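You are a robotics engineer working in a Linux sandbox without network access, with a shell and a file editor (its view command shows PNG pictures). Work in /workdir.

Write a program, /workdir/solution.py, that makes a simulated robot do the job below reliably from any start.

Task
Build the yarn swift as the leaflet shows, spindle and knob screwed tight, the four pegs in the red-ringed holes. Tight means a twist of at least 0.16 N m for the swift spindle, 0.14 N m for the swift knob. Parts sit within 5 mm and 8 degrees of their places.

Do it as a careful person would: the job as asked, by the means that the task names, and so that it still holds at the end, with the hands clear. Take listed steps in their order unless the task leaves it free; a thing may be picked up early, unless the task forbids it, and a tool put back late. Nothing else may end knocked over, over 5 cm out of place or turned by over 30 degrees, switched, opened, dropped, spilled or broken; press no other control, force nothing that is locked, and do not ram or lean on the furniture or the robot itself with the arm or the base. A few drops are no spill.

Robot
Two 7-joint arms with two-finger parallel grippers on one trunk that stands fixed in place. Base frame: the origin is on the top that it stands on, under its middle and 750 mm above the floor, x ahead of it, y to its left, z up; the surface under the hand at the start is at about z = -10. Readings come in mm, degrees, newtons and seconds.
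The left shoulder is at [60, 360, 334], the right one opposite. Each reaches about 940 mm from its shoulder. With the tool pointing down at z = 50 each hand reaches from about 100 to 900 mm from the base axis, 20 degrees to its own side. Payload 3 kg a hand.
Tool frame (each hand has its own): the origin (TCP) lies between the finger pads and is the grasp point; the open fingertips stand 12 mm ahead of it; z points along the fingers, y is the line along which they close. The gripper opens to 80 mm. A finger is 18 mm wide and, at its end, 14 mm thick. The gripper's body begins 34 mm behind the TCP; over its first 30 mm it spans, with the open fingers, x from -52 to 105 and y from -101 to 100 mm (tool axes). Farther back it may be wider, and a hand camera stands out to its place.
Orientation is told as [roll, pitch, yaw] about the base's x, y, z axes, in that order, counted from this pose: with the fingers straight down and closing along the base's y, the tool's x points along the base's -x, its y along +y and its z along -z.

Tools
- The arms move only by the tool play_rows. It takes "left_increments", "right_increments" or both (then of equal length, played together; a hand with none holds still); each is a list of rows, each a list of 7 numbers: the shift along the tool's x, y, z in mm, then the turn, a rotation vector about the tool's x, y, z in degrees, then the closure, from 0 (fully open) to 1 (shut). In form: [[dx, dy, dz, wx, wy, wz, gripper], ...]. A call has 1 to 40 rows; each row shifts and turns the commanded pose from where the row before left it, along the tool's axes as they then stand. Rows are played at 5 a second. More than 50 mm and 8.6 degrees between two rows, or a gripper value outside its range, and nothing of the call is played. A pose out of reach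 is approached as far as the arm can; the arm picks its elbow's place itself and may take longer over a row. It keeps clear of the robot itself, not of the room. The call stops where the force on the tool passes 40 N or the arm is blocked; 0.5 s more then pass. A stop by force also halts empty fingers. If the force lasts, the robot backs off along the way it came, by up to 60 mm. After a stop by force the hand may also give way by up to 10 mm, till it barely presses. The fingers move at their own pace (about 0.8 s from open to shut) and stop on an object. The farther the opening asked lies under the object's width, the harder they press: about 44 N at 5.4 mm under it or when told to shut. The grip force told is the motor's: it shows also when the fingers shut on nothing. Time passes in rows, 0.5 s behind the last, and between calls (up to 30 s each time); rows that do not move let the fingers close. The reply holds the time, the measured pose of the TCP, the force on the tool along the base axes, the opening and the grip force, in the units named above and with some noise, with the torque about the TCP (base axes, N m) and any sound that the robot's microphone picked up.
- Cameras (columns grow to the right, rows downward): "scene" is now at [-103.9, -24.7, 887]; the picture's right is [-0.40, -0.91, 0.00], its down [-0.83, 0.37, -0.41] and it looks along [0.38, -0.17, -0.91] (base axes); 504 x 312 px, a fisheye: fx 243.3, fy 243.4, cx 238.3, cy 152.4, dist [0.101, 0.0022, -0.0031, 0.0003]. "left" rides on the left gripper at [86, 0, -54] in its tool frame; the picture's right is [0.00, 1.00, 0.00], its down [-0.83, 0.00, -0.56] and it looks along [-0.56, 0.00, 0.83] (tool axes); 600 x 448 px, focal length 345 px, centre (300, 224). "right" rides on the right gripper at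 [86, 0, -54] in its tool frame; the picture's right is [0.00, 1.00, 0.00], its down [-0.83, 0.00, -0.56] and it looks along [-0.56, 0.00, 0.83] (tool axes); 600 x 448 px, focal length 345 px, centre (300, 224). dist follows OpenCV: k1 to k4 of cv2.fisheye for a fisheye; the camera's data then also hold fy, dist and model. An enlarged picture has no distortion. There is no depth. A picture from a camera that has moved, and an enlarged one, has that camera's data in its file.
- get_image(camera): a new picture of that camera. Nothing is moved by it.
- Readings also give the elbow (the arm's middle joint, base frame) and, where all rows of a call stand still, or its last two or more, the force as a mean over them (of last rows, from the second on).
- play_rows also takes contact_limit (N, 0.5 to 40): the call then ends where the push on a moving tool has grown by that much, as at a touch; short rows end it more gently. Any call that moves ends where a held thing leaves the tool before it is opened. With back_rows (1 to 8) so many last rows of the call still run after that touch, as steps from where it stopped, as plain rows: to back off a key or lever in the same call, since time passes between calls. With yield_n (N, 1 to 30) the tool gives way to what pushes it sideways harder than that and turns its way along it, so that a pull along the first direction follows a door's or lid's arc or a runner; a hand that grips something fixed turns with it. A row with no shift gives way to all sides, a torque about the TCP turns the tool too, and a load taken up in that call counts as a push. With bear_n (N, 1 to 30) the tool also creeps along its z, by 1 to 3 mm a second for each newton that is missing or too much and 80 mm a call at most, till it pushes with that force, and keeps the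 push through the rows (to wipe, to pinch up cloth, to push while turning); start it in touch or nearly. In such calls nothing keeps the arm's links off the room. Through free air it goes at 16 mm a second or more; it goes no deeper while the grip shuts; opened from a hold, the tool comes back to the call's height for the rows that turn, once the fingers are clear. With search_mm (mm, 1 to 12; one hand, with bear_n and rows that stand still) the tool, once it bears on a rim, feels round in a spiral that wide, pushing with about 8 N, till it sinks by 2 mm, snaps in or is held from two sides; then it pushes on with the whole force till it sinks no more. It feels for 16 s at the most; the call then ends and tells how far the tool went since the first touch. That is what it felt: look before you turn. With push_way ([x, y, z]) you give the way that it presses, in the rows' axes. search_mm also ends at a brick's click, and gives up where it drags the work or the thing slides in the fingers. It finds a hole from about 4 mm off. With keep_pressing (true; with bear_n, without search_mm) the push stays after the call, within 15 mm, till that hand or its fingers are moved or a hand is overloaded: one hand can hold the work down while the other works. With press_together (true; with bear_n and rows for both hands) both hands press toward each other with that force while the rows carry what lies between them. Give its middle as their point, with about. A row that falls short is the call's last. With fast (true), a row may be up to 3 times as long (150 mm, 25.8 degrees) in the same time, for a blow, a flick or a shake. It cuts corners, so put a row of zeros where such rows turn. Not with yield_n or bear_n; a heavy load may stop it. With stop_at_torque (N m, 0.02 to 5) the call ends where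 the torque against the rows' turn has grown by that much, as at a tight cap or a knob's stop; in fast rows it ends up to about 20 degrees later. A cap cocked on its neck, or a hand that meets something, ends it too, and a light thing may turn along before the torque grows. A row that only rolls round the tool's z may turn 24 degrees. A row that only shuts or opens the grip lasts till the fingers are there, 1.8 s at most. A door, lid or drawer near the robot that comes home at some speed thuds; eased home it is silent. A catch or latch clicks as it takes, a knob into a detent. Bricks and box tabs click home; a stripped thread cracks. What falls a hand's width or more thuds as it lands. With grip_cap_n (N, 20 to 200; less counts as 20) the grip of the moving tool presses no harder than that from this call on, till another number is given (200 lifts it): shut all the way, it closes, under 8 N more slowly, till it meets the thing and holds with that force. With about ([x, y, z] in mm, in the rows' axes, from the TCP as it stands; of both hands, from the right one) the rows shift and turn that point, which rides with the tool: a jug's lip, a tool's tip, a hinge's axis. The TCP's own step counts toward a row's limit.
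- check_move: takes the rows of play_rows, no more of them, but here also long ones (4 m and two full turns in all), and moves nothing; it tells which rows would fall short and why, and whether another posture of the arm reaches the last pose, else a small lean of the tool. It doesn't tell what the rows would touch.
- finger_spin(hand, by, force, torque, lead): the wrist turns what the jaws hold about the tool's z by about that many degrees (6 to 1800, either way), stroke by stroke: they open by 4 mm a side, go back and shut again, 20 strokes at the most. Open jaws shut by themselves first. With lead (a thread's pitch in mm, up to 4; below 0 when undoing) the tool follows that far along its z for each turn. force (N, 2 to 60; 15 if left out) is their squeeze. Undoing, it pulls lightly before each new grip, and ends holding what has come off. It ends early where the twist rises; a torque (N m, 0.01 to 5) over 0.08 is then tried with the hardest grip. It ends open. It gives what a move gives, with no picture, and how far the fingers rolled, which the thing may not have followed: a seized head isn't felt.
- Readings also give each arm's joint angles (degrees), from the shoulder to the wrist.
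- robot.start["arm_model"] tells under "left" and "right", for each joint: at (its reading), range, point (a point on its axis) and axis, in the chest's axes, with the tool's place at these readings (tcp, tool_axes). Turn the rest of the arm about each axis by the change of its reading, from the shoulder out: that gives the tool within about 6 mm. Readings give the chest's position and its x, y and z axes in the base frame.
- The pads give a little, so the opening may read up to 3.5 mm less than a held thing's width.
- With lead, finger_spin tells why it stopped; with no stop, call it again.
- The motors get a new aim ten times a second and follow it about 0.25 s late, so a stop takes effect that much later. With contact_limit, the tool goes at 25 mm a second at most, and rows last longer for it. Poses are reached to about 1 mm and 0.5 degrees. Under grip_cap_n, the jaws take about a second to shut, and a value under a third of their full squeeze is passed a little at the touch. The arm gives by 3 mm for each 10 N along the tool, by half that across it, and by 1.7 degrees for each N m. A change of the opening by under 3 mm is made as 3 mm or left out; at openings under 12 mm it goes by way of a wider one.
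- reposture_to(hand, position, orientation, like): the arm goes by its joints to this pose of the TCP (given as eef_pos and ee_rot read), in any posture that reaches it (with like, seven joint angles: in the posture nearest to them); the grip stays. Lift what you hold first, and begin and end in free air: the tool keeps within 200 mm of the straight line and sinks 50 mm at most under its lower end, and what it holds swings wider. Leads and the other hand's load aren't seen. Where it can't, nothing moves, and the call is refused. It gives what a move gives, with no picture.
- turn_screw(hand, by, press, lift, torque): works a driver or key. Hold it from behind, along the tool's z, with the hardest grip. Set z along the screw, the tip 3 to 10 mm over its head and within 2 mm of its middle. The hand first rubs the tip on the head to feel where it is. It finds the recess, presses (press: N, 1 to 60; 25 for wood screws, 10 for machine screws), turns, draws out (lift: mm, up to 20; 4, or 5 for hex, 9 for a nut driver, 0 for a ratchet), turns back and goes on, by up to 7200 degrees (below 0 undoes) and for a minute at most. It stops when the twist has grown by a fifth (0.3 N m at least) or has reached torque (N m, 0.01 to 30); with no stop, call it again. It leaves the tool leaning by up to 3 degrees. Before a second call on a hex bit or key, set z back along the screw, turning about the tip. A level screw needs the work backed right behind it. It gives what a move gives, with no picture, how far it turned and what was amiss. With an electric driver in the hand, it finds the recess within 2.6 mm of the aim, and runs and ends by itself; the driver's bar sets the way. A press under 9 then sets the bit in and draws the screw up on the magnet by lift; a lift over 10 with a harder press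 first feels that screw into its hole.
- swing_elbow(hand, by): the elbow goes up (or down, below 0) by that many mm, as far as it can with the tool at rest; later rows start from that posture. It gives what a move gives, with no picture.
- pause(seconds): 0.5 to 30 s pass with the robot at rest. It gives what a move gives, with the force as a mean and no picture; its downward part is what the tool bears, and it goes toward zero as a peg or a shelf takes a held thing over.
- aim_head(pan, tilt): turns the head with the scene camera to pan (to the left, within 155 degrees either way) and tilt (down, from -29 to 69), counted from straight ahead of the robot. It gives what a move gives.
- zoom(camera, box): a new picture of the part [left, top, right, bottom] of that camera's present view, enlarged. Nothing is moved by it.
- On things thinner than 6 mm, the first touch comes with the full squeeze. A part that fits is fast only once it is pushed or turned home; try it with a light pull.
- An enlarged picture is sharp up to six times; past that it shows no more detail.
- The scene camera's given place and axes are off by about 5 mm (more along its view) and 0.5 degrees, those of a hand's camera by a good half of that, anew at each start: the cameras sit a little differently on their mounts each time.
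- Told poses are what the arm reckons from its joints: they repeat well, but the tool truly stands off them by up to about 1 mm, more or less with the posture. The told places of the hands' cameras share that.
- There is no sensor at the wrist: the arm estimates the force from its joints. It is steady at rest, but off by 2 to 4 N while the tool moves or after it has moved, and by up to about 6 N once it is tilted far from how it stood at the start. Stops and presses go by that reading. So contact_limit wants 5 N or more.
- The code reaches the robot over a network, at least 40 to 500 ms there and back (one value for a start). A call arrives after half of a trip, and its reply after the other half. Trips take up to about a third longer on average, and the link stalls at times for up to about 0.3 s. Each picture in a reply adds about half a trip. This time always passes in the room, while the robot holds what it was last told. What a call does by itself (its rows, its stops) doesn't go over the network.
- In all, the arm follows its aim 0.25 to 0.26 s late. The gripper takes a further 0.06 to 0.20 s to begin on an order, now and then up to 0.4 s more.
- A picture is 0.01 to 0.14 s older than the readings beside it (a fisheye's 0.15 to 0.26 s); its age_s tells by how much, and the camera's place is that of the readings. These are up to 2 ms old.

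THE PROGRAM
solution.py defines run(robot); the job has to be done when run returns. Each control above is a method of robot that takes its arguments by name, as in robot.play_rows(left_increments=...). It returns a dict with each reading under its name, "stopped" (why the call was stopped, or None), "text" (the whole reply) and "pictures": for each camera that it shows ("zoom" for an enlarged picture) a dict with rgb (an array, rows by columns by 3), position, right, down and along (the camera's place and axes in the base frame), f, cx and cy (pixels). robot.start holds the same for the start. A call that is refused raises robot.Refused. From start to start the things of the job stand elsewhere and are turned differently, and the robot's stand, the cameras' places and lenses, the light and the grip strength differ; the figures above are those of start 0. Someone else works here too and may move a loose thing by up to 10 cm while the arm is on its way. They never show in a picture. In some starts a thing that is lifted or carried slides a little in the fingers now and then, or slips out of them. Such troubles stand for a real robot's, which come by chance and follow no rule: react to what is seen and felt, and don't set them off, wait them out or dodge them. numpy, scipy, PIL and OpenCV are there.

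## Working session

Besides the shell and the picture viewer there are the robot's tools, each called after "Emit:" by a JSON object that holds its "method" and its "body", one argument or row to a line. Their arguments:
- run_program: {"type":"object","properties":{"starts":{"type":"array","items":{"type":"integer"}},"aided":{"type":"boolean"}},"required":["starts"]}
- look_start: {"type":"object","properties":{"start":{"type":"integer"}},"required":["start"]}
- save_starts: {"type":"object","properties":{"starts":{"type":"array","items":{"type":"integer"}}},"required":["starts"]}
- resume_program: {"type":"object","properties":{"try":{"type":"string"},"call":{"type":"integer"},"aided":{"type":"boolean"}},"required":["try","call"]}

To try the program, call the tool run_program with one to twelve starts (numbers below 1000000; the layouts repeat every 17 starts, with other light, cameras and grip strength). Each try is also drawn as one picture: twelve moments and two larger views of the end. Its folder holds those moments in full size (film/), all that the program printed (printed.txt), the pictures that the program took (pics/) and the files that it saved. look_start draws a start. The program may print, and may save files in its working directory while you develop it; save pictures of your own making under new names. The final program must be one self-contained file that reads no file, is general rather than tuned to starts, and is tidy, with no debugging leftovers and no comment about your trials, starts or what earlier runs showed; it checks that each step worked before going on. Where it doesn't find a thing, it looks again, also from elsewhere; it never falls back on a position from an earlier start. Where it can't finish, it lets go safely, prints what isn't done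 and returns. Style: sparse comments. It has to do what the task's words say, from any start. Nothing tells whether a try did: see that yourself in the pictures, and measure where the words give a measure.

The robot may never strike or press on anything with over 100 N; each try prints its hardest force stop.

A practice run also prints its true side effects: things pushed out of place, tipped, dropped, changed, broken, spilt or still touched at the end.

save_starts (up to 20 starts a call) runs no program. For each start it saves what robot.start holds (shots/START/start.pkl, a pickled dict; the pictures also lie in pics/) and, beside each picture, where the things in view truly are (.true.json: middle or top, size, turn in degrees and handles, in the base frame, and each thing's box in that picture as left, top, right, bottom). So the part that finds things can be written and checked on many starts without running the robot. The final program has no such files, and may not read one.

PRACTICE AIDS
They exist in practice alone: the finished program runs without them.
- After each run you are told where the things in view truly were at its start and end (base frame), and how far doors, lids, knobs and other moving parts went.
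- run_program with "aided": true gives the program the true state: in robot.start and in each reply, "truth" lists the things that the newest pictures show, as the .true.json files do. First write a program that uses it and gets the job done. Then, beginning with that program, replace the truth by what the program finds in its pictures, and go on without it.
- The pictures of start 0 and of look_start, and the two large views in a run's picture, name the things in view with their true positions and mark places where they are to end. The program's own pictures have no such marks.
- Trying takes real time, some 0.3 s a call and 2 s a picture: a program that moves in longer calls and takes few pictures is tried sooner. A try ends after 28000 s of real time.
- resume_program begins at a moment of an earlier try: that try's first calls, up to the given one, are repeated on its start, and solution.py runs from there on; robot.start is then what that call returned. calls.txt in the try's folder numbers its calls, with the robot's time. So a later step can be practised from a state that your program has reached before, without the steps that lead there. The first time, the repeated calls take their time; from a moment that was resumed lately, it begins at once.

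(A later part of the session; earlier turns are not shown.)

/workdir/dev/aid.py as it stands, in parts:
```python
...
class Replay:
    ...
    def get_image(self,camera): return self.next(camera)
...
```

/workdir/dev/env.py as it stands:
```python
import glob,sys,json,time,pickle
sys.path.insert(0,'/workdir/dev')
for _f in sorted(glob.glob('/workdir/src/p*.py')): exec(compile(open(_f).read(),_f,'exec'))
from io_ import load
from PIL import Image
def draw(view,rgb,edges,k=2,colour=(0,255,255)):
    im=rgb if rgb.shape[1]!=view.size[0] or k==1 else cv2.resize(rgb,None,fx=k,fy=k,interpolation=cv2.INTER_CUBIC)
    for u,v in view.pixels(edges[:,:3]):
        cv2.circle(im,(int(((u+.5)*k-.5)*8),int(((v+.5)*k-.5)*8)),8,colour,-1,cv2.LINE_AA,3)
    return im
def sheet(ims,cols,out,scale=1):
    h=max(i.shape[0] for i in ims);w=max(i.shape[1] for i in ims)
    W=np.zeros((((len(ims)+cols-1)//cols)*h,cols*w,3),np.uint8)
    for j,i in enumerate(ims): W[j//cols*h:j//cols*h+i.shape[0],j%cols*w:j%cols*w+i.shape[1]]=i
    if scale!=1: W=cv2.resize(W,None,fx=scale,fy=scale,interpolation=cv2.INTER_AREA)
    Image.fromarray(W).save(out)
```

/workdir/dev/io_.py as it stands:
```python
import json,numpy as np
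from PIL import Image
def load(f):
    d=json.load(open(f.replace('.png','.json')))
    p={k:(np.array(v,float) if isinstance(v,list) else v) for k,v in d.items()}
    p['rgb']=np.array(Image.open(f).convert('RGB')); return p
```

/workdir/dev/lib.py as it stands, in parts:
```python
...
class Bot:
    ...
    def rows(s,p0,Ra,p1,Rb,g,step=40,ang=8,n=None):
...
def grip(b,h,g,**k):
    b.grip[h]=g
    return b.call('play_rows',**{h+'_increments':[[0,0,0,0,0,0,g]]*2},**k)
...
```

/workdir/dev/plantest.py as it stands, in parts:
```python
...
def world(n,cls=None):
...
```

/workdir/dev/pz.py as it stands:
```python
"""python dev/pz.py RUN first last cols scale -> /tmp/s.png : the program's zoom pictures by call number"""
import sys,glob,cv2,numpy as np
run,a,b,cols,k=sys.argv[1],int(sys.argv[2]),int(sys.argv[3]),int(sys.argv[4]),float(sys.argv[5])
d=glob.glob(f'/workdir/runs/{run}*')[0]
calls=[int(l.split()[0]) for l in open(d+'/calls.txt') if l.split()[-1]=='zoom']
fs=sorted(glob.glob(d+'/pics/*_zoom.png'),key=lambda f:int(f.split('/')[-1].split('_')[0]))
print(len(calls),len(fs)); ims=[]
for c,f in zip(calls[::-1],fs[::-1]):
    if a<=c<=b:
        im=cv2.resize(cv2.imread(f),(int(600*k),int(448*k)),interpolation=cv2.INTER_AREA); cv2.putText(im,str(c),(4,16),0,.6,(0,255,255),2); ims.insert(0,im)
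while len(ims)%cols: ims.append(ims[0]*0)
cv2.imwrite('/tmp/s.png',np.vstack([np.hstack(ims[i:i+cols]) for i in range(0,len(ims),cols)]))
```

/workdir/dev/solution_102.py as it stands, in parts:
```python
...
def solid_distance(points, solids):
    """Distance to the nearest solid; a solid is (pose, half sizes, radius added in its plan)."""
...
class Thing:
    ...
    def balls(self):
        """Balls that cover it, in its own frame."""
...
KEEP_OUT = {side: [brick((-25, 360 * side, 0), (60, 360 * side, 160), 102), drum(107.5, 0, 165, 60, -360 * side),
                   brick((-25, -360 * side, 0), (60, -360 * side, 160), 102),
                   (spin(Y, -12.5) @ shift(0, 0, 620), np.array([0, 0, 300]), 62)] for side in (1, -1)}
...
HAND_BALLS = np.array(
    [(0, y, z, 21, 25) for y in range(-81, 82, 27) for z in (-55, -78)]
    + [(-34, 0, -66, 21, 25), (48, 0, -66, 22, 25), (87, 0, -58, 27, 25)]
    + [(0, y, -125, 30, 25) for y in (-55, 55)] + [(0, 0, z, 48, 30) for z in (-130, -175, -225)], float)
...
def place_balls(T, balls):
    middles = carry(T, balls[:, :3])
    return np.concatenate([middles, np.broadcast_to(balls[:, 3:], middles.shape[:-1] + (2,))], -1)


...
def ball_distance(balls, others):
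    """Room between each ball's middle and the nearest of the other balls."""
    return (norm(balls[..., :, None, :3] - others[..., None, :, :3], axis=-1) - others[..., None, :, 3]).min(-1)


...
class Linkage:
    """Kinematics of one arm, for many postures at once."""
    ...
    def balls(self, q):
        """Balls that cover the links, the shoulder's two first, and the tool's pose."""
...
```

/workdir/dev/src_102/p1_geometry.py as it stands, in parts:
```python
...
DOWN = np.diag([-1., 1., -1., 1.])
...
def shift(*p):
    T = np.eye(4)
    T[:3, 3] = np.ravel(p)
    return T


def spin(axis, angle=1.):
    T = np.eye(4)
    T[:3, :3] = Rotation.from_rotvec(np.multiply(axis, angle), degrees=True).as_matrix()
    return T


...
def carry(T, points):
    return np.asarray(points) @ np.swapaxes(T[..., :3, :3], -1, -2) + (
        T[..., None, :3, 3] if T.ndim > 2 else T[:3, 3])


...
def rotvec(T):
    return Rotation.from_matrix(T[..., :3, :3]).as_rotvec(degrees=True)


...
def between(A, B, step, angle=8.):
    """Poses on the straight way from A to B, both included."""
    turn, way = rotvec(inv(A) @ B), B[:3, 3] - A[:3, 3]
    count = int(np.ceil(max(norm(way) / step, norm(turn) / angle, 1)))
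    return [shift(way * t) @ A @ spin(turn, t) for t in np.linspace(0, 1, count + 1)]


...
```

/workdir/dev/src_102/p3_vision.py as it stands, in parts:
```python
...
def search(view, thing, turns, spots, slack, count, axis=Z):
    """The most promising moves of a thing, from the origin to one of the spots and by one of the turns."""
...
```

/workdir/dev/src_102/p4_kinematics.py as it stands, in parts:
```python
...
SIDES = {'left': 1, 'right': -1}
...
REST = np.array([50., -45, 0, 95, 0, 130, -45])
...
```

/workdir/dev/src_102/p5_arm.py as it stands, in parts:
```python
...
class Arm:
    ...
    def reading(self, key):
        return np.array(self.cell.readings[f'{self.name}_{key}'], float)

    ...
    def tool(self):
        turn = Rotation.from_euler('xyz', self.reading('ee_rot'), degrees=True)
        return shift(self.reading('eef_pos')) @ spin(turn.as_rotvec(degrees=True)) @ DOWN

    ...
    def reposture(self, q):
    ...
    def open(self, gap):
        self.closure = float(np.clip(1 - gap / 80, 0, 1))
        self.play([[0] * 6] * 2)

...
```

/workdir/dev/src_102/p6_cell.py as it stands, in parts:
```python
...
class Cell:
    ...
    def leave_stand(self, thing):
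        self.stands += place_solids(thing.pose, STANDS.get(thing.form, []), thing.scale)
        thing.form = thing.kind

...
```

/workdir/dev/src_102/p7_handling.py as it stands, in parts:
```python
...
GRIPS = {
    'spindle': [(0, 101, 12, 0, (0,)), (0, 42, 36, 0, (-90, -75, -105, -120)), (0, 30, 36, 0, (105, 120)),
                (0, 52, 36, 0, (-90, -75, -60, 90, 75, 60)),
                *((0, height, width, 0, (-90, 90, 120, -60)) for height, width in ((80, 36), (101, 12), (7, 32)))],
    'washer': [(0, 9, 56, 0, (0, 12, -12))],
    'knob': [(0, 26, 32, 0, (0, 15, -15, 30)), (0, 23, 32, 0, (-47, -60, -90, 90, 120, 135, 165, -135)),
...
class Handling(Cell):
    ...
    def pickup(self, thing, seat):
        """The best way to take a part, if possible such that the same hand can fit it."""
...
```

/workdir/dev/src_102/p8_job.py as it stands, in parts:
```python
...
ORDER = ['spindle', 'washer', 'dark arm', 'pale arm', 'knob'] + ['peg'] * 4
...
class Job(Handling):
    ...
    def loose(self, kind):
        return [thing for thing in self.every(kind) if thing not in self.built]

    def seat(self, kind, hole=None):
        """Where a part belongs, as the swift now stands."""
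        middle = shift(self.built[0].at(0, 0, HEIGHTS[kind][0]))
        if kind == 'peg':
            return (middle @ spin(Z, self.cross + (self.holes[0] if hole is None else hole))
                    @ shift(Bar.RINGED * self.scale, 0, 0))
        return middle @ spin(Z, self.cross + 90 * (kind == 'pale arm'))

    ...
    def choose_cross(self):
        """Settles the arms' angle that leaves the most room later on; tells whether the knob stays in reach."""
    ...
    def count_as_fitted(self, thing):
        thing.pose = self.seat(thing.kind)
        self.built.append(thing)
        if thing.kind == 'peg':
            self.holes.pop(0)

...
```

Emit:
{"method": "resume_program", "body": {
  "try": "102_start316",
  "call": 488,
  "aided": true
}}

```text
start 316: the program ran to its end; ended at 850 s after 10 calls; force stops 0; side effects: none; picture: runs/103_start316/film.png
truly, at the start (base frame, mm): limestone swift foot middle [225.0, 212.0, 27.0], turned -93.0 degrees; brass washer middle [485.0, -2.0, 18.0], turned -95.0 degrees; dark swift arm middle [416.0, 453.0, 3.0], turned -8.0 degrees; pale swift arm middle [446.0, 313.0, 3.0], turned -6.0 degrees; skein peg middle [169.0, -24.0, 55.0], turned -95.0 degrees; skein peg middle [165.0, -74.0, 55.0], turned -95.0 degrees; skein peg middle [161.0, -125.0, 55.0], turned -95.0 degrees; skein peg middle [156.0, -175.0, 55.0], turned -95.0 degrees; swift spindle middle [441.0, 158.0, 10.0], turned 68.0 degrees; swift knob middle [337.0, -8.0, 10.0], turned -145.0 degrees; washer block middle [485.0, -2.0, 8.0], turned -95.0 degrees; leaflet middle [635.0, -274.0, 116.0], turned -108.0 degrees
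truly, at the end (base frame, mm): limestone swift foot middle [225.0, 212.0, 27.0], turned -94.0 degrees; brass washer middle [225.0, 211.0, 136.0], turned 115.0 degrees; dark swift arm middle [225.0, 211.0, 150.0], turned -90.0 degrees; pale swift arm middle [225.0, 212.0, 150.0], turned 180.0 degrees; skein peg middle [201.0, -41.0, 56.0], turned -125.0 degrees; skein peg middle [118.0, -61.0, 13.0], turned -85.0 degrees; skein peg middle [93.0, -107.0, 13.0], turned -96.0 degrees; skein peg middle [71.0, -123.0, 16.0], turned -132.0 degrees; swift spindle middle [225.0, 212.0, 112.0], turned -90.0 degrees; swift knob middle [225.0, 212.0, 181.0], turned -52.0 degrees; peg block middle [166.0, -102.0, 2.0], turned -114.0 degrees; washer block middle [485.0, -2.0, 8.0], turned -95.0 degrees
open gap 35.0 tool [168.4 -25.2  89.4] [ 0.   0.6 30. ] [-0.3 -1.8  0.5]
    skein peg [201.0, -42.0, 57.0] 13 -125.0 [19.0, 19.0, 118.0] [-20.2 -30.8  32.2]
    skein peg [118.0, -61.0, 13.0] 104 -85.0 [19.0, 19.0, 118.0] [60.7 -5.8 77. ]
    skein peg [93.0, -107.0, 13.0] 104 -96.0 [19.0, 19.0, 118.0] [105.4 -33.1  77.5]
    skein peg [71.0, -123.0, 16.0] 92 -132.0 [19.0, 19.0, 118.0] [132.5 -36.   74.8]
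    peg block [166.0, -102.0, 2.0] 0 -114.0 [203.0, 61.0, 21.0] [ 39.6 -65.3  87.8]
up0 gap 35.0 tool [168.4 -25.5 102.8] [ 0.   0.6 30. ] [-0.7  0.  -3. ]
    skein peg [201.0, -41.0, 56.0] 12 -125.0 [19.0, 19.0, 118.0] [-21.  -29.7  46.6]
    skein peg [118.0, -61.0, 13.0] 104 -85.0 [19.0, 19.0, 118.0] [60.5 -5.5 90.4]
    skein peg [93.0, -107.0, 13.0] 104 -96.0 [19.0, 19.0, 118.0] [105.1 -32.9  90.9]
    skein peg [71.0, -123.0, 16.0] 92 -132.0 [19.0, 19.0, 118.0] [132.2 -35.7  88.2]
    peg block [166.0, -102.0, 2.0] 0 -114.0 [203.0, 61.0, 21.0] [ 39.3 -65.1 101.2]
up1 gap 35.0 tool [168.6 -25.4 115.8] [ 0.   0.6 30. ] [ 0.4 -0.1 -2.9]
    skein peg [201.0, -41.0, 56.0] 12 -125.0 [19.0, 19.0, 118.0] [-20.9 -29.7  59.6]
    skein peg [118.0, -61.0, 13.0] 104 -85.0 [19.0, 19.0, 118.0] [ 60.5  -5.5 103.4]
    skein peg [93.0, -107.0, 13.0] 104 -96.0 [19.0, 19.0, 118.0] [105.2 -32.9 103.9]
    skein peg [71.0, -123.0, 16.0] 92 -132.0 [19.0, 19.0, 118.0] [132.3 -35.7 101.2]
    peg block [166.0, -102.0, 2.0] 0 -114.0 [203.0, 61.0, 21.0] [ 39.4 -65.  114.2]
up2 gap 35.0 tool [168.7 -25.2 129. ] [ 0.   0.6 30. ] [ 0.5 -2.5 -3. ]
    skein peg [201.0, -41.0, 56.0] 12 -125.0 [19.0, 19.0, 118.0] [-20.8 -29.8  72.8]
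    skein peg [118.0, -61.0, 13.0] 104 -85.0 [19.0, 19.0, 118.0] [ 60.6  -5.7 116.6]
    skein peg [93.0, -107.0, 13.0] 104 -96.0 [19.0, 19.0, 118.0] [105.2 -33.  117.1]
    skein peg [71.0, -123.0, 16.0] 92 -132.0 [19.0, 19.0, 118.0] [132.3 -35.8 114.4]
    peg block [166.0, -102.0, 2.0] 0 -114.0 [203.0, 61.0, 21.0] [ 39.4 -65.2 127.4]
```

```bash
cd /workdir; cp dev/solution_102.py solution.py; ls runs | tail -1
```

```text
103_start316
```

```bash
cd /workdir; cat > solution.py <<'E'
exec(open('/workdir/dev/env.py').read())
np.set_printoptions(precision=1,suppress=True,linewidth=200)
def run(robot):
    first=robot.start; print(first['stopped'],first['right_eef_pos'],first['right_wrist_force'],first['right_torque'],[l for l in first['text'].split('\n') if 'sound' in l or 'heard' in l])
    pics={n:robot.get_image(camera=n)['pictures'][n] for n in SIDES}
    robot.start=dict(robot.pause(seconds=.5),pictures=pics)
    job=Job(robot); arm=job.arms[1]; ims=[]; arm.closure=1.
    def tell(tag):
        p=robot.get_image(camera='right'); ims.append(p['pictures']['right']['rgb'])
        print(tag,'gap',arm.gap,'tool',arm.tool[:3,3],arm.reading('ee_rot'),arm.reading('wrist_force'))
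        for t in p['truth']:
            if 'peg' in t['name']: print('   ',t['name'],t['centre'],t['tilt'],t['yaw'],carry(inv(arm.tool),t['centre']))
    tell('held')
    arm.open(35); tell('open')
    sheet(ims,2,'sheet.png')
E
```

```text
(no output)
```

Emit:
{"method": "resume_program", "body": {
  "try": "102_start316",
  "call": 487,
  "aided": true
}}

```text
start 316: the program ran to its end; ended at 846 s after 6 calls; force stops 0; side effects: none; picture: runs/104_start316/film.png
truly, at the start (base frame, mm): limestone swift foot middle [225.0, 212.0, 27.0], turned -93.0 degrees; brass washer middle [485.0, -2.0, 18.0], turned -95.0 degrees; dark swift arm middle [416.0, 453.0, 3.0], turned -8.0 degrees; pale swift arm middle [446.0, 313.0, 3.0], turned -6.0 degrees; skein peg middle [169.0, -24.0, 55.0], turned -95.0 degrees; skein peg middle [165.0, -74.0, 55.0], turned -95.0 degrees; skein peg middle [161.0, -125.0, 55.0], turned -95.0 degrees; skein peg middle [156.0, -175.0, 55.0], turned -95.0 degrees; swift spindle middle [441.0, 158.0, 10.0], turned 68.0 degrees; swift knob middle [337.0, -8.0, 10.0], turned -145.0 degrees; washer block middle [485.0, -2.0, 8.0], turned -95.0 degrees; leaflet middle [635.0, -274.0, 116.0], turned -108.0 degrees
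truly, at the end (base frame, mm): limestone swift foot middle [225.0, 212.0, 27.0], turned -94.0 degrees; brass washer middle [225.0, 211.0, 136.0], turned 115.0 degrees; dark swift arm middle [225.0, 211.0, 150.0], turned -90.0 degrees; pale swift arm middle [225.0, 212.0, 150.0], turned 180.0 degrees; skein peg middle [168.0, -26.0, 55.0], turned -95.0 degrees; skein peg middle [164.0, -75.0, 55.0], turned -95.0 degrees; skein peg middle [160.0, -126.0, 55.0], turned -95.0 degrees; swift spindle middle [225.0, 212.0, 112.0], turned -90.0 degrees; swift knob middle [225.0, 212.0, 181.0], turned -52.0 degrees; peg block middle [162.0, -101.0, 2.0], turned -95.0 degrees; washer block middle [485.0, -2.0, 8.0], turned -95.0 degrees
None [168.2, -25.2, 90.3] [-0.3, -1.8, 0.2] [0.36, -0.22, -0.13] []
held gap 13.1 tool [168.2 -25.2  90.4] [ 0.   0.6 30. ] [-0.3 -1.8  0.2]
    skein peg [168.0, -25.0, 59.0] 0 -95.0 [-0.3  0.3 31.4]
    skein peg [164.0, -75.0, 55.0] 0 -95.0 [ 28.2 -41.   35.7]
    skein peg [160.0, -126.0, 55.0] 0 -95.0 [ 57.1 -83.2  36. ]
    skein peg [156.0, -176.0, 55.0] 0 -95.0 [  85.6 -124.5   36.3]
    peg block [162.0, -101.0, 2.0] 0 -95.0 [ 42.3 -62.5  88.8]
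open gap 35.0 tool [168.4 -25.3  89.5] [ 0.   0.6 30. ] [-1.  -2.2  1.1]
    skein peg [168.0, -26.0, 55.0] 0 -95.0 [ 0.3 -0.4 34.5]
    skein peg [164.0, -75.0, 55.0] 0 -95.0 [ 28.3 -40.8  34.8]
    skein peg [160.0, -126.0, 55.0] 0 -95.0 [ 57.3 -83.   35.1]
    skein peg [156.0, -176.0, 55.0] 0 -95.0 [  85.7 -124.3   35.4]
    peg block [162.0, -101.0, 2.0] 0 -95.0 [ 42.5 -62.4  87.9]
```

```bash
cd /workdir; cp dev/solution_102.py solution.py; ls runs | tail -1
```

```text
104_start316
```

```bash
cd /workdir; python - <<'E'
import glob,re,numpy as np,collections
np.set_printoptions(precision=2,suppress=True,linewidth=200)
D=collections.defaultdict(list)
for f in sorted(glob.glob('runs/*/log.txt')):
    if int(f.split('/')[1][:3])<50: continue
    cur=None
    for l in open(f):
        m=re.search(r'take (\w+( arm)?) \w+ cost \S+ tilt (\d+)(?: grip (\d+))?',l)
        if m: cur=[]; D[(m[1],int(m[3])//5*5 if m[4] is None else -1,m[4])].append(cur)
        if 'hand_over' in l or 'set_down' in l: cur=None
        m=re.search(r'inspect2* \D+ (\S+) \[(.*)\]',l)
        if m and cur is not None: cur.append([float(m[1])]+[float(x) for x in m[2].split()])
for k in sorted(D,key=str):
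    L=[np.array(c[:3]) for c in D[k] if len(c)>=3]
    if len(L)>1:
        L=np.array(L); print(k,len(L),'score',np.median(L[...,0]).round(2)); print(np.median(L[...,1:],0).ravel()); print('   sum 10/90',np.percentile(L[...,1:].sum(1),[10,90],axis=0).ravel())
E
for f in runs/*/printed.txt; do s=$(echo $f | sed 's/.*start\([0-9]*\).*/\1/'); n=$(grep -c "get through" $f); r=$(echo $f | cut -c6-8); if [ $n -gt 0 ] && [ $((10#$r)) -gt 50 ]; then echo -n "$r:$s(L$((s%17)))=$n "; fi; done; echo; python dev/pz.py 102_start316 560 1180 12 0.21
```

```text
('dark arm', -1, '0') 11 score 0.6
[-0.3  0.   0.6  0.  -0.1  0.  -0.2  0.1 -0.2  0.  -0.1  0.1 -0.1  0.   0.2  0.   0.   0. ]
   sum 10/90 [-0.9 -0.2 -0.5 -0.1 -0.3 -0.1  0.4  0.2  1.2  0.2  0.1  0.2]
('knob', -1, '0') 10 score 0.75
[ 0.2   0.   -0.1   0.05  0.1   0.    0.1  -0.05  0.1   0.05  0.15  0.   -0.1   0.05 -0.05  0.   -0.1   0.  ]
   sum 10/90 [-0.42 -0.2  -0.43 -0.22 -0.33  0.    0.92  0.21  0.93  0.41  0.31  0.  ]
('knob', -1, '4') 2 score 0.73
[-0.8   0.05  0.7   0.05  0.1  -0.05 -0.05  0.1  -0.2   0.1   0.   -0.1   0.1   0.05 -0.1  -0.05  0.05  0.05]
   sum 10/90 [-0.79  0.04  0.24 -0.06 -0.29 -0.26 -0.71  0.36  0.56  0.26  0.59  0.06]
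('pale arm', -1, '0') 11 score 0.79
[ 0.2  0.1  0.   0.  -0.3  0.   0.   0.   0.   0.   0.   0.   0.   0.   0.   0.   0.   0. ]
   sum 10/90 [-0.6 -0.2 -0.3  0.  -0.4 -0.2  0.5  0.1  0.9  0.   0.1  0.1]
('peg', -1, '0') 29 score 0.77
[ 0.1  0.  -1.   0.   0.3  0.  -0.1  0.  -0.1  0.   0.   0.  -0.1  0.   0.   0.   0.   0. ]
   sum 10/90 [-1.14 -0.2  -2.12 -0.1  -0.42  0.    1.02  0.14  0.44  0.1   0.7   0.  ]
('peg', -1, '1') 2 score 0.79
[-0.3   0.    0.8   0.05  0.2   0.   -0.5  -0.2   0.35  0.    0.15  0.    0.1   0.15 -0.15 -0.05  0.1   0.  ]
   sum 10/90 [-1.9  -0.09 -1.16  0.   -0.15  0.    0.5  -0.01  3.16  0.    1.05  0.  ]
('peg', -1, '2') 4 score 0.74
[ 0.   -0.1   1.5  -0.1  -0.6   0.    0.15  0.05 -1.15  0.05  0.35  0.   -0.05  0.05 -0.55  0.    0.    0.  ]
   sum 10/90 [-0.15 -0.07 -1.17 -0.1  -0.4  -0.07  0.6   0.17  1.54  0.1   0.05  0.  ]
('peg', -1, '6') 2 score 0.74
[ 0.35  0.15  0.35 -0.15 -0.7   0.1   0.25  0.15  0.65  0.1  -0.35 -0.1  -0.3  -0.1   0.2  -0.05  0.6   0.  ]
   sum 10/90 [ 0.3   0.04  0.8  -0.18 -0.49  0.    0.3   0.36  1.6  -0.02 -0.41  0.  ]
('washer', -1, '0') 12 score 0.83
[-0.2  -0.1   0.15  0.1   0.05  0.    0.05  0.    0.1   0.    0.1   0.    0.   -0.1   0.    0.    0.    0.  ]
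   sum 10/90 [-0.39 -0.3  -0.37 -0.09  0.    0.    1.17  0.18  0.8   0.29  0.39  0.  ]
052:231(L10)=2 069:235(L14)=1 071:248(L10)=2 071:250(L12)=1 077:252(L14)=1 081:265(L10)=2 082:269(L14)=1 084:282(L10)=2 084:286(L14)=1 092:308(L2)=1 102:316(L10)=11 
237 237
```

View /tmp/s.png

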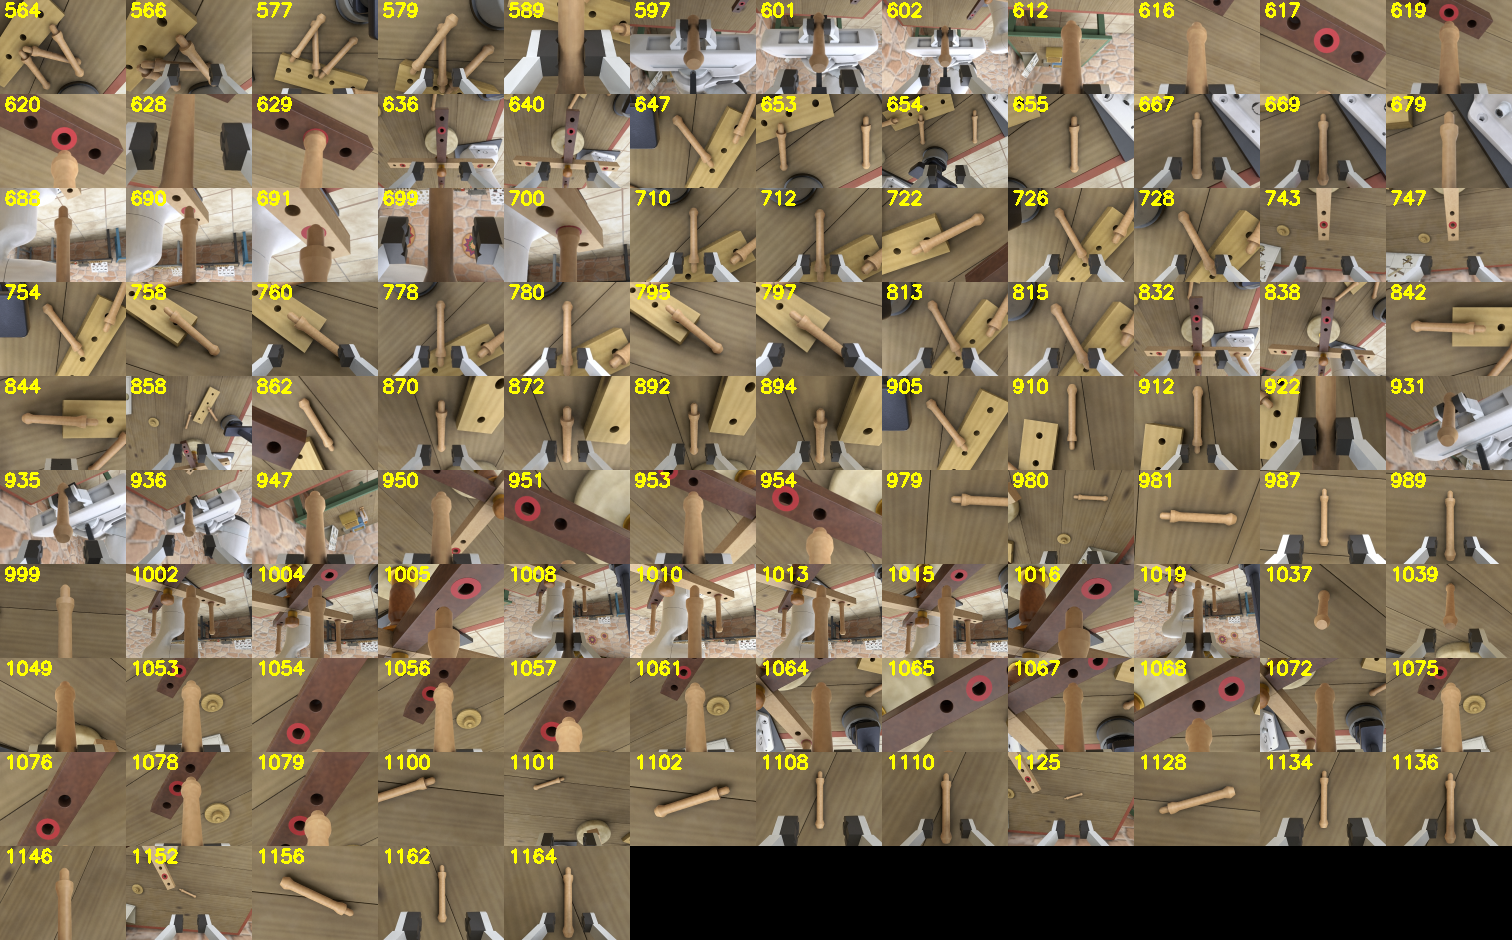

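```bash
cd /workdir; cat > solution.py <<'E'
exec(open('/workdir/dev/env.py').read())
np.set_printoptions(precision=1,suppress=True,linewidth=200)
def run(robot):
    pics={n:robot.get_image(camera=n)['pictures'][n] for n in SIDES}
    robot.start=dict(robot.pause(seconds=.5),pictures=pics)
    job=Job(robot); left,arm=job.arms; arm.closure=1.
    print(arm.tool[:3,3],arm.reading('ee_rot'),arm.joints,left.joints)
    def check(goal,full=False):
        P=between(arm.tool,goal,5); rows=[[*map(float,(inv(a)@b)[:3,3]),*map(float,rotvec(inv(a)@b)),1.] for a,b in zip(P,P[1:])]
        r=robot.check_move(right_increments=rows[:40]); print(len(rows),r['text'][:700 if full else 330].replace('\n',' | '))
        if full: print({k:v for k,v in r.items() if k not in('text','truth','pictures')})
    check(shift(0,0,-130)@arm.tool,True)
    check(shift(0,0,20)@arm.tool,True)
    for q1 in (20,90):
        q=REST.copy(); q[0]=q1; print(left.reposture(q),left.joints); check(shift(0,0,-130)@arm.tool)
E
```

```text
(no output)
```

Emit:
{"method": "resume_program", "body": {
  "try": "102_start316",
  "call": 461,
  "aided": true
}}

```text
start 316: the program ran to its end; ended at 773 s after 9 calls; force stops 0; side effects: swift peg0 is still touched; picture: runs/105_start316/film.png
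truly, at the start (base frame, mm): limestone swift foot middle [225.0, 212.0, 27.0], turned -93.0 degrees; brass washer middle [485.0, -2.0, 18.0], turned -95.0 degrees; dark swift arm middle [416.0, 453.0, 3.0], turned -8.0 degrees; pale swift arm middle [446.0, 313.0, 3.0], turned -6.0 degrees; skein peg middle [169.0, -24.0, 55.0], turned -95.0 degrees; skein peg middle [165.0, -74.0, 55.0], turned -95.0 degrees; skein peg middle [161.0, -125.0, 55.0], turned -95.0 degrees; skein peg middle [156.0, -175.0, 55.0], turned -95.0 degrees; swift spindle middle [441.0, 158.0, 10.0], turned 68.0 degrees; swift knob middle [337.0, -8.0, 10.0], turned -145.0 degrees; washer block middle [485.0, -2.0, 8.0], turned -95.0 degrees; leaflet middle [635.0, -274.0, 116.0], turned -108.0 degrees
truly, at the end (base frame, mm): limestone swift foot middle [225.0, 212.0, 27.0], turned -94.0 degrees; brass washer middle [225.0, 211.0, 136.0], turned 115.0 degrees; dark swift arm middle [225.0, 211.0, 150.0], turned -90.0 degrees; pale swift arm middle [225.0, 212.0, 150.0], turned 180.0 degrees; skein peg middle [225.0, 353.0, 302.0], turned 55.0 degrees; skein peg middle [165.0, -74.0, 55.0], turned -95.0 degrees; skein peg middle [161.0, -125.0, 55.0], turned -95.0 degrees; skein peg middle [156.0, -175.0, 55.0], turned -95.0 degrees; swift spindle middle [225.0, 212.0, 112.0], turned -90.0 degrees; swift knob middle [225.0, 212.0, 181.0], turned -52.0 degrees
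[225.  353.5 333.1] [ -0.2   0.3 179.8] [  76.4   35.5    1.    67.1   -0.8   77.2 -102.4] [ 49.2 -45.1   0.2  95.1   0.1 129.9 -45.5]
26 right hand would fall short: row 8, 9, 10, 11, 12, 13, 14, 15, 16, 17, 18, 19, 20, 21, 22, 23, 24, 25, 26 (row 8: the arm would meet the other arm; short by 5.0 mm and 0.0 degrees; no clear posture reaches the last pose from here; it does with the tool turned by [15.0, 0.0, 0.0] degrees about the base axes)
{'stopped': None, 'right hand would fall short': 'row 8, 9, 10, 11, 12, 13, 14, 15, 16, 17, 18, 19, 20, 21, 22, 23, 24, 25, 26 (row 8: the arm would meet the other arm; short by 5.0 mm and 0.0 degrees; no clear posture reaches the last pose from here; it does with the tool turned by [15.0, 0.0, 0.0] degrees about the base axes)'}
4 every row is in reach
{'stopped': None, 'every row is in reach': ''}
True [ 20.2 -45.2  -0.1  95.2  -0.1 129.8 -44.7]
26 every row is in reach
False [ 20.2 -45.2  -0.1  95.2  -0.1 129.8 -44.7]
26 every row is in reach
```

```bash
cd /workdir; cp dev/solution_102.py solution.py; python dev/pz.py 102_start316 743 840 4 0.6
```

```text
237 237
```

```bash
cd /workdir; cat > solution.py <<'E'
exec(open('/workdir/dev/env.py').read())
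import re
np.set_printoptions(precision=1,suppress=True,linewidth=200)
def run(robot):
    pics={n:robot.get_image(camera=n)['pictures'][n] for n in SIDES}
    robot.start=dict(robot.pause(seconds=.5),pictures=pics)
    job=Job(robot); left,arm=job.arms; arm.closure=1.; out=[]
    for d,z,yaw in itertools.product((-120,-90,-60,-30,0,20),(200,255,330),(0,-30,-60,-90,-120,-150,-179)):
        u=spin(Z,d)[:3,0]; R=spin(Z,yaw)@shift(-arm.tool[:3,3])@arm.tool; c=np.array([60,360,z])
        first=shift(c+290*u)@R
        P=[arm.tool,shift(90,-40,40)@arm.tool,shift(315,313,373)@R,shift(300,150,373)@R if d<-40 else shift(330,313,373)@R]+[shift(c+r*u)@R for r in range(290,109,-5)]
        rows=[[*map(float,(inv(a)@b)[:3,3]),*map(float,rotvec(inv(a)@b)),1.] for a,b in zip(P,P[1:])]
        t=robot.check_move(right_increments=rows)['text']; m=re.search(r'\(row (\d+): ([^;]*)',t)
        out.append((d,z,yaw,int(m[1]) if m else None,m[2] if m else '',P[int(m[1])] if m else None))
    pickle.dump((out,left.joints,arm.joints),open('bound.pkl','wb'))
E
```

```text
(no output)
```

Emit:
{"method": "resume_program", "body": {
  "try": "102_start316",
  "call": 461,
  "aided": true
}}

```text
start 316: the program ran to its end; ended at 795 s after 129 calls; force stops 0; side effects: swift peg0 is still touched; picture: runs/106_start316/film.png
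truly, at the start (base frame, mm): limestone swift foot middle [225.0, 212.0, 27.0], turned -93.0 degrees; brass washer middle [485.0, -2.0, 18.0], turned -95.0 degrees; dark swift arm middle [416.0, 453.0, 3.0], turned -8.0 degrees; pale swift arm middle [446.0, 313.0, 3.0], turned -6.0 degrees; skein peg middle [169.0, -24.0, 55.0], turned -95.0 degrees; skein peg middle [165.0, -74.0, 55.0], turned -95.0 degrees; skein peg middle [161.0, -125.0, 55.0], turned -95.0 degrees; skein peg middle [156.0, -175.0, 55.0], turned -95.0 degrees; swift spindle middle [441.0, 158.0, 10.0], turned 68.0 degrees; swift knob middle [337.0, -8.0, 10.0], turned -145.0 degrees; washer block middle [485.0, -2.0, 8.0], turned -95.0 degrees; leaflet middle [635.0, -274.0, 116.0], turned -108.0 degrees
truly, at the end (base frame, mm): limestone swift foot middle [225.0, 212.0, 27.0], turned -94.0 degrees; brass washer middle [225.0, 211.0, 136.0], turned 115.0 degrees; dark swift arm middle [225.0, 211.0, 150.0], turned -90.0 degrees; pale swift arm middle [225.0, 212.0, 150.0], turned 180.0 degrees; skein peg middle [225.0, 353.0, 302.0], turned 55.0 degrees; skein peg middle [165.0, -74.0, 55.0], turned -95.0 degrees; skein peg middle [161.0, -125.0, 55.0], turned -95.0 degrees; skein peg middle [156.0, -175.0, 55.0], turned -95.0 degrees; swift spindle middle [225.0, 212.0, 112.0], turned -90.0 degrees; swift knob middle [225.0, 212.0, 181.0], turned -52.0 degrees
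```

```bash
cd /workdir; cp dev/solution_102.py solution.py; cat > dev/bound.py <<'E'
exec(open('/workdir/dev/env.py').read())
np.set_printoptions(precision=0,suppress=True,linewidth=200)
out,ql,qr=pickle.load(open(glob.glob('/workdir/runs/106*/bound.pkl')[0],'rb'))
L=Linkage(1).balls(ql)[0][0]
for d,z,yaw,row,why,T in out:
    if row and row>4:
        b=place_balls(T,HAND_BALLS); r=ball_distance(b,L)-b[:,3]; k=solid_distance(b[:,:3],KEEP_OUT[-1])-b[:,3]
        print(d,z,yaw,'r',290-5*(row-4),why[-16:],'| arm %.0f ball %d | keep %.0f ball %d'%(r.min(),r.argmin(),k.min(),k.argmin()))
import collections; print(collections.Counter((row,why) for d,z,yaw,row,why,T in out if not row or row<=4))
E
python dev/bound.py
```

```text
-90 200 0 r 180 et the other arm | arm 7 ball 17 | keep 69 ball 0
-90 200 -30 r 155 et the other arm | arm 10 ball 17 | keep 69 ball 2
-90 200 -90 r 135 et the other arm | arm -4 ball 19 | keep 73 ball 6
-90 200 -120 r 155 et the other arm | arm -5 ball 18 | keep 72 ball 12
-90 200 -179 r 175 et the other arm | arm 2 ball 18 | keep 69 ball 12
-90 255 0 r 190 et the other arm | arm 2 ball 1 | keep 75 ball 13
-90 255 -30 r 155 et the other arm | arm 17 ball 14 | keep 79 ball 12
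-90 255 -60 r 140 et the other arm | arm -5 ball 14 | keep 107 ball 12
-90 255 -90 r 145 et the other arm | arm 4 ball 14 | keep 94 ball 16
-90 255 -120 r 170 et the other arm | arm 8 ball 13 | keep 55 ball 16
-90 255 -150 r 200 et the other arm | arm 6 ball 13 | keep 40 ball 16
-90 255 -179 r 185 et the other arm | arm -3 ball 13 | keep 80 ball 1
-90 330 0 r 185 et the other arm | arm 13 ball 0 | keep 87 ball 12
-90 330 -30 r 140 et the other arm | arm 22 ball 14 | keep 98 ball 12
-90 330 -60 r 135 et the other arm | arm 13 ball 14 | keep 116 ball 12
-90 330 -90 r 135 et the other arm | arm 17 ball 14 | keep 109 ball 16
-90 330 -120 r 170 et the other arm | arm 21 ball 12 | keep 63 ball 16
-90 330 -150 r 195 et the other arm | arm 16 ball 12 | keep 51 ball 16
-90 330 -179 r 185 et the other arm | arm 12 ball 12 | keep 89 ball 0
-60 200 0 r 150 et the other arm | arm 29 ball 1 | keep 69 ball 2
-60 200 -30 r 130 et the other arm | arm 25 ball 19 | keep 69 ball 2
-60 200 -90 r 115 et the other arm | arm -13 ball 18 | keep 69 ball 12
-60 200 -120 r 150 et the other arm | arm 7 ball 18 | keep 69 ball 12
-60 200 -150 r 160 et the other arm | arm 23 ball 18 | keep 69 ball 12
-60 200 -179 r 150 et the other arm | arm 29 ball 13 | keep 69 ball 12
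-60 255 0 r 160 et the other arm | arm 24 ball 1 | keep 124 ball 0
-60 255 -30 r 120 et the other arm | arm 11 ball 1 | keep 124 ball 4
-60 255 -60 r 120 et the other arm | arm 17 ball 14 | keep 125 ball 6
-60 255 -90 r 130 et the other arm | arm -4 ball 13 | keep 124 ball 12
-60 255 -120 r 160 et the other arm | arm -0 ball 13 | keep 124 ball 12
-60 255 -150 r 165 et the other arm | arm 15 ball 13 | keep 124 ball 12
-60 255 -179 r 155 et the other arm | arm 16 ball 16 | keep 124 ball 12
-60 330 0 r 140 et the other arm | arm 19 ball 0 | keep 179 ball 12
-60 330 -30 r 110 et the other arm | arm 16 ball 0 | keep 166 ball 12
-60 330 -60 r 110 et the other arm | arm 28 ball 14 | keep 175 ball 12
-60 330 -90 r 130 et the other arm | arm 11 ball 12 | keep 172 ball 16
-60 330 -120 r 155 et the other arm | arm 10 ball 12 | keep 143 ball 16
-60 330 -150 r 160 et the other arm | arm 25 ball 12 | keep 142 ball 16
-60 330 -179 r 140 et the other arm | arm 15 ball 16 | keep 180 ball 16
-30 200 0 r 160 et the other arm | arm 22 ball 17 | keep 74 ball 0
-30 200 -30 r 130 et the other arm | arm 16 ball 19 | keep 72 ball 6
-30 200 -60 r 120 et the other arm | arm 8 ball 19 | keep 69 ball 12
-30 200 -90 r 130 et the other arm | arm 16 ball 19 | keep 69 ball 12
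-30 200 -120 r 175 et the other arm | arm 26 ball 18 | keep 69 ball 12
-30 200 -150 r 180 et the other arm | arm 26 ball 13 | keep 69 ball 12
-30 200 -179 r 155 et the other arm | arm 17 ball 18 | keep 66 ball 16
-30 255 0 r 160 et the other arm | arm 18 ball 1 | keep 128 ball 0
-30 255 -30 r 130 et the other arm | arm 16 ball 14 | keep 126 ball 6
-30 255 -60 r 130 et the other arm | arm 10 ball 14 | keep 124 ball 12
-30 255 -90 r 140 et the other arm | arm 12 ball 13 | keep 124 ball 12
-30 255 -120 r 180 et the other arm | arm 17 ball 13 | keep 124 ball 12
-30 255 -150 r 180 et the other arm | arm 10 ball 13 | keep 124 ball 12
-30 255 -179 r 160 et the other arm | arm 17 ball 13 | keep 121 ball 16
-30 330 0 r 135 et the other arm | arm 9 ball 0 | keep 199 ball 2
-30 330 -30 r 110 et the other arm | arm 22 ball 2 | keep 199 ball 8
-30 330 -60 r 110 et the other arm | arm 15 ball 14 | keep 199 ball 12
-30 330 -90 r 135 et the other arm | arm 21 ball 12 | keep 199 ball 12
-30 330 -120 r 160 et the other arm | arm 17 ball 12 | keep 199 ball 12
-30 330 -150 r 155 et the other arm | arm 3 ball 12 | keep 198 ball 16
-30 330 -179 r 135 et the other arm | arm 8 ball 12 | keep 196 ball 16
0 200 0 r 165 et the other arm | arm 15 ball 19 | keep 82 ball 14
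0 200 -30 r 165 et the other arm | arm 15 ball 19 | keep 75 ball 12
0 200 -60 r 165 et the other arm | arm 7 ball 18 | keep 69 ball 12
0 200 -90 r 215 et the other arm | arm 28 ball 18 | keep 72 ball 12
0 200 -120 r 220 et the other arm | arm 34 ball 18 | keep 81 ball 12
0 200 -150 r 190 et the other arm | arm 24 ball 18 | keep 68 ball 16
0 200 -179 r 210 et the other arm | arm 27 ball 16 | keep 68 ball 16
0 255 0 r 170 et the other arm | arm 16 ball 14 | keep 137 ball 6
0 255 -30 r 170 et the other arm | arm 14 ball 14 | keep 129 ball 12
0 255 -60 r 165 et the other arm | arm 13 ball 13 | keep 124 ball 12
0 255 -90 r 220 et the other arm | arm 18 ball 13 | keep 127 ball 12
0 255 -120 r 220 et the other arm | arm 20 ball 13 | keep 131 ball 12
0 255 -150 r 185 et the other arm | arm 19 ball 13 | keep 122 ball 16
0 255 -179 r 225 et the other arm | arm 14 ball 16 | keep 125 ball 16
0 330 0 r 135 et the other arm | arm 10 ball 14 | keep 201 ball 6
0 330 -30 r 135 et the other arm | arm 6 ball 14 | keep 199 ball 12
0 330 -60 r 145 et the other arm | arm 18 ball 10 | keep 199 ball 12
0 330 -90 r 190 et the other arm | arm 8 ball 12 | keep 199 ball 12
0 330 -120 r 195 et the other arm | arm 10 ball 12 | keep 200 ball 12
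0 330 -150 r 160 et the other arm | arm 10 ball 12 | keep 196 ball 16
0 330 -179 r 170 et the other arm | arm -9 ball 16 | keep 196 ball 16
Counter({(4, "the arm would meet the robot's body"): 23, (4, 'the arm is stretched'): 21, (None, ''): 1})
```

View /tmp/s.png

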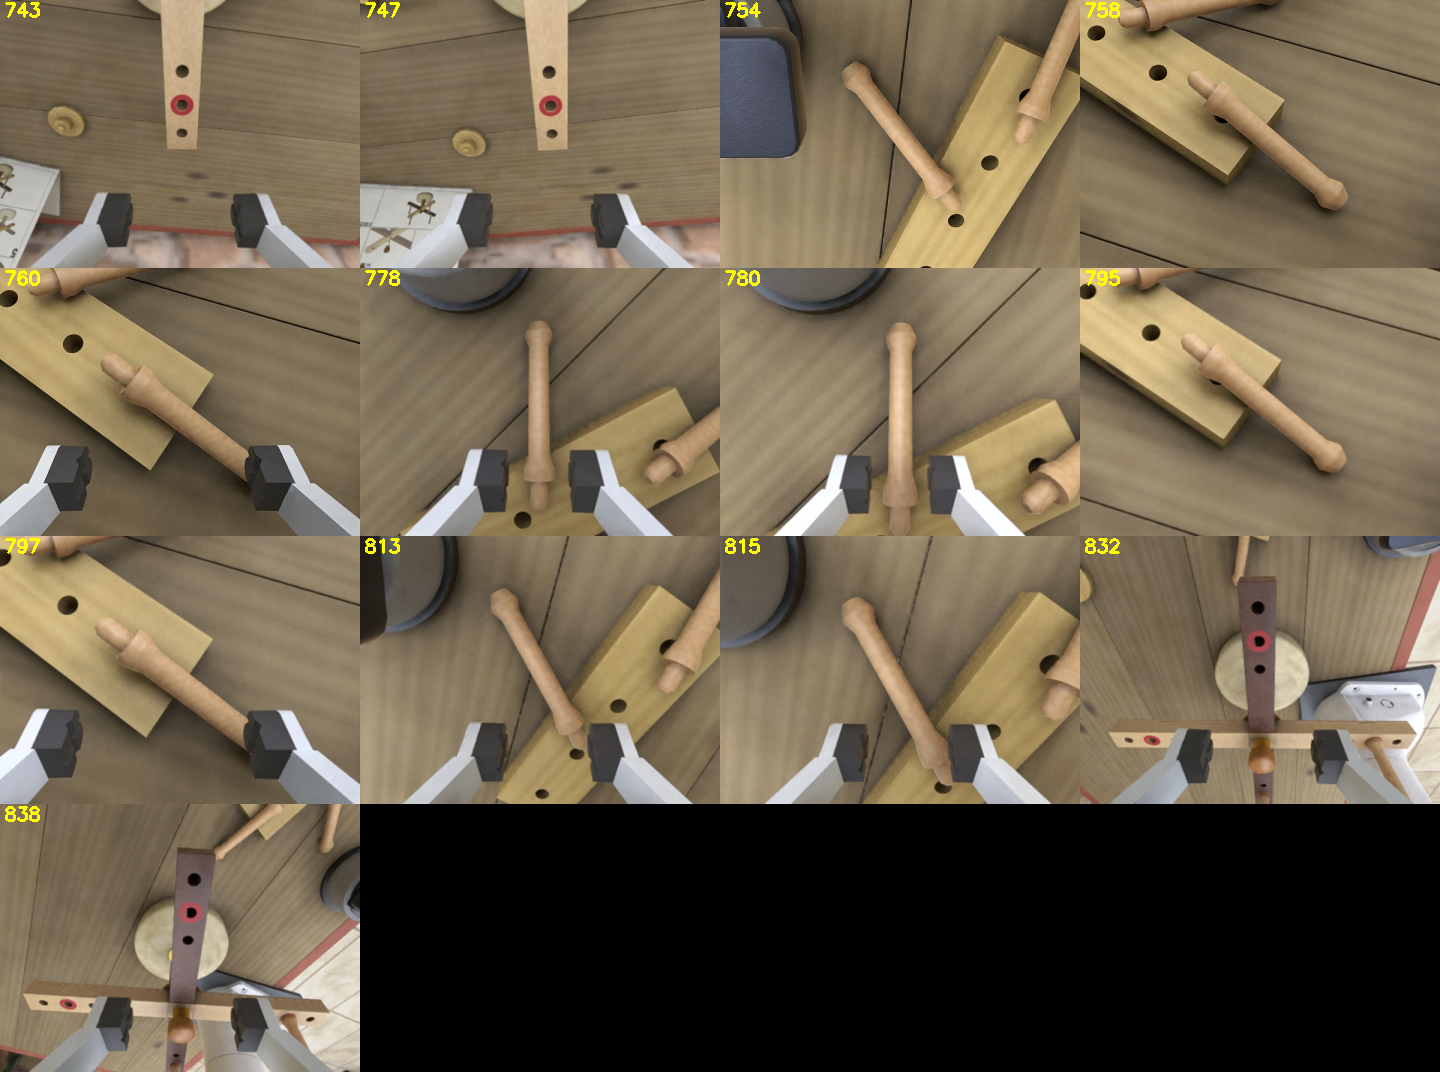

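```bash
cd /workdir; cat dev/plantest.py; nproc; cat dev/holds.py | head -30
```

```text
exec(open('/workdir/dev/env.py').read()); exec(open('/workdir/dev/aid.py').read())
def world(n,cls=None):
    r=Replay('021_start111'); c=(cls or Handling)(r); c.readings=r.shots[0]['readings']
    c.things,s=true_things(layout(n)); c.scale=s; foot=c.every('foot')[0]; c.table=foot.spot[2]; foot.pose=shift(foot.spot); c.built=[foot]; c.floor=c.table+140
    x,y,a=[(380,0,-3),(350,280,6),(280,60,-40),(360,140,6),(390,190,1),(350,245,6),(380,-235,4),(380,110,0),(380,40,-1),(410,70,-4),(390,60,-6),(350,190,-3),(400,60,1),(400,130,-3),(370,-70,1),(390,220,3),(400,140,-1)][n%17]
    c.top=shift(x,y,0)@spin(Z,a); c.walls=place_solids(c.top,WALLS)
    P=c.every('peg')
    while len(P)<4:
        P.append(P[-1].moved(shift(P[-1].spot-P[-2].spot))); c.things.append(P[-1])
    return c
if __name__=='__main__':
  for n in map(int,sys.argv[1:]):
    c=world(n); foot=c.built[0]; s=c.scale; t=time.time()
    def show(th,seats):
        o=c.pickup(th,seats)
        return ('%s%.0f/%d'%(o.arm.name[0].upper(),o.cost,[g.cost==o.grip.cost and np.allclose(g.pose,o.grip.pose) for g in grips(th)].index(True))).replace('/0','') if o.arm else 'NONE'
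    out=[]
    for kind,h in (('spindle',60),('washer',141.3)):
        th=c.every(kind)[0]; seat=shift(foot.at(0,0,h)); out.append(show(th,seat)); th.pose=seat; th.form=kind; c.built.append(th)
    print(n,foot.spot[:2],*out,end='')
    old=[(t_,t_.pose,t_.form) for t_ in c.things]
    for yaw in (0,30,60):
        out=[]
        for kind,h,a in (('dark arm',145.3,0),('pale arm',145.3,90),('knob',169.3,0)):
            th=c.every(kind)[0]; seat=shift(foot.at(0,0,h))@spin(Z,yaw+a); out.append(show(th,seat)); th.pose=seat
        for k,th in enumerate(c.every('peg')):
            seat=shift(foot.at(0,0,151.3))@spin(Z,yaw+90*k)@shift(140*s,0,0); out.append(show(th,seat)); th.pose=seat; th.form='peg'
        print(' |',*out,end='' if yaw<60 else ' %.0fs\n'%(time.time()-t))
        for t_,p,f in old: t_.pose=p; t_.form=f
2
"""python dev/holds.py RUN scale call... : where a held peg sits in the tool, from an unaided run's pictures"""
exec(open('/workdir/dev/env.py').read())
np.set_printoptions(precision=1,suppress=True,linewidth=200)
d=glob.glob(f'/workdir/runs/{sys.argv[1]}*')[0]; s=float(sys.argv[2])
calls=[int(l.split()[0]) for l in open(d+'/calls.txt') if l.split()[-1]=='zoom']
fs=dict(zip(calls,sorted(glob.glob(d+'/pics/*_zoom.json'),key=lambda f:int(f.split('/')[-1].split('_')[0]))))
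mount=frame((86,0,-54),(-.5615,0,.8274),Y)
for c in map(int,sys.argv[3:]):
    p=json.load(open(fs[c])); p['rgb']=np.array(Image.open(fs[c][:-4]+'png').convert('RGB')); v=View(p); tool=v.pose@inv(mount)
    v.blockers=place_solids(tool,finger_solids(13))
    t=Thing('peg','peg',tool@inv(shift(0,0,89*s)@DOWN),s)
    m,sc=fit(v,[t],[2,2,2,.5,2,.5],3,tool,starts=[nudge(tool,[0,0,z,0,a,0]) for z in (-3,0,3,6,9) for a in (-3,0,3)])
    H=inv(m@t.pose)@tool
    print(c,'%.2f'%sc,'tcp in peg',H[:3,3]/s,rotvec(H@DOWN),'tool',tool[:3,3],'lean %.1f'%lean(tool@DOWN))
```

```bash
cd /workdir; cat > dev/seqtest.py <<'E'
exec(open('/workdir/dev/plantest.py').read().split("if __name__")[0])
extra=float(sys.argv[1]); tilts=eval(sys.argv[2])
if tilts: GRIPS['peg'][0]=(0,89,13,0,tilts)
_cr=Arm.crowding
Arm.crowding=lambda s,q,c,so,o:_cr(s,q,c,so,o+[0,0,0,extra,0])
for n in map(int,sys.argv[3:]):
    c=world(n,Job); t=time.time(); out=[]
    for kind in ORDER:
        if kind=='dark arm': free=c.choose_cross(); out.append('[%d%s]'%(c.cross,'' if free else '!'))
        o,th=min(((c.pickup(th,c.seat(kind)),th) for th in c.loose(kind)),key=lambda e:e[0].cost)
        tilt=o.arm and round(rotvec(DOWN@o.grip.pose)[1])
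        out.append('%s%.0f%s'%(o.arm.name[0].upper(),o.cost,'/%d'%tilt if tilt else '') if o.arm else 'NONE')
        c.leave_stand(th); c.count_as_fitted(th)
    print(n,*out,'%.0fs'%(time.time()-t),flush=True)
E
(OMP_NUM_THREADS=1 python dev/seqtest.py 0 0 $(seq 0 16) > /tmp/a.txt 2>&1 &) ; OMP_NUM_THREADS=1 python dev/seqtest.py 15 "(0,15,-15,30,-30,-45)" $(seq 0 16) > /tmp/b.txt 2>&1; sleep 5; cat /tmp/a.txt; echo; cat /tmp/b.txt
```

```text
Still running in the background as job /tmp/bash_jobs.1000/2a95e605d800 (pid 9842).
```

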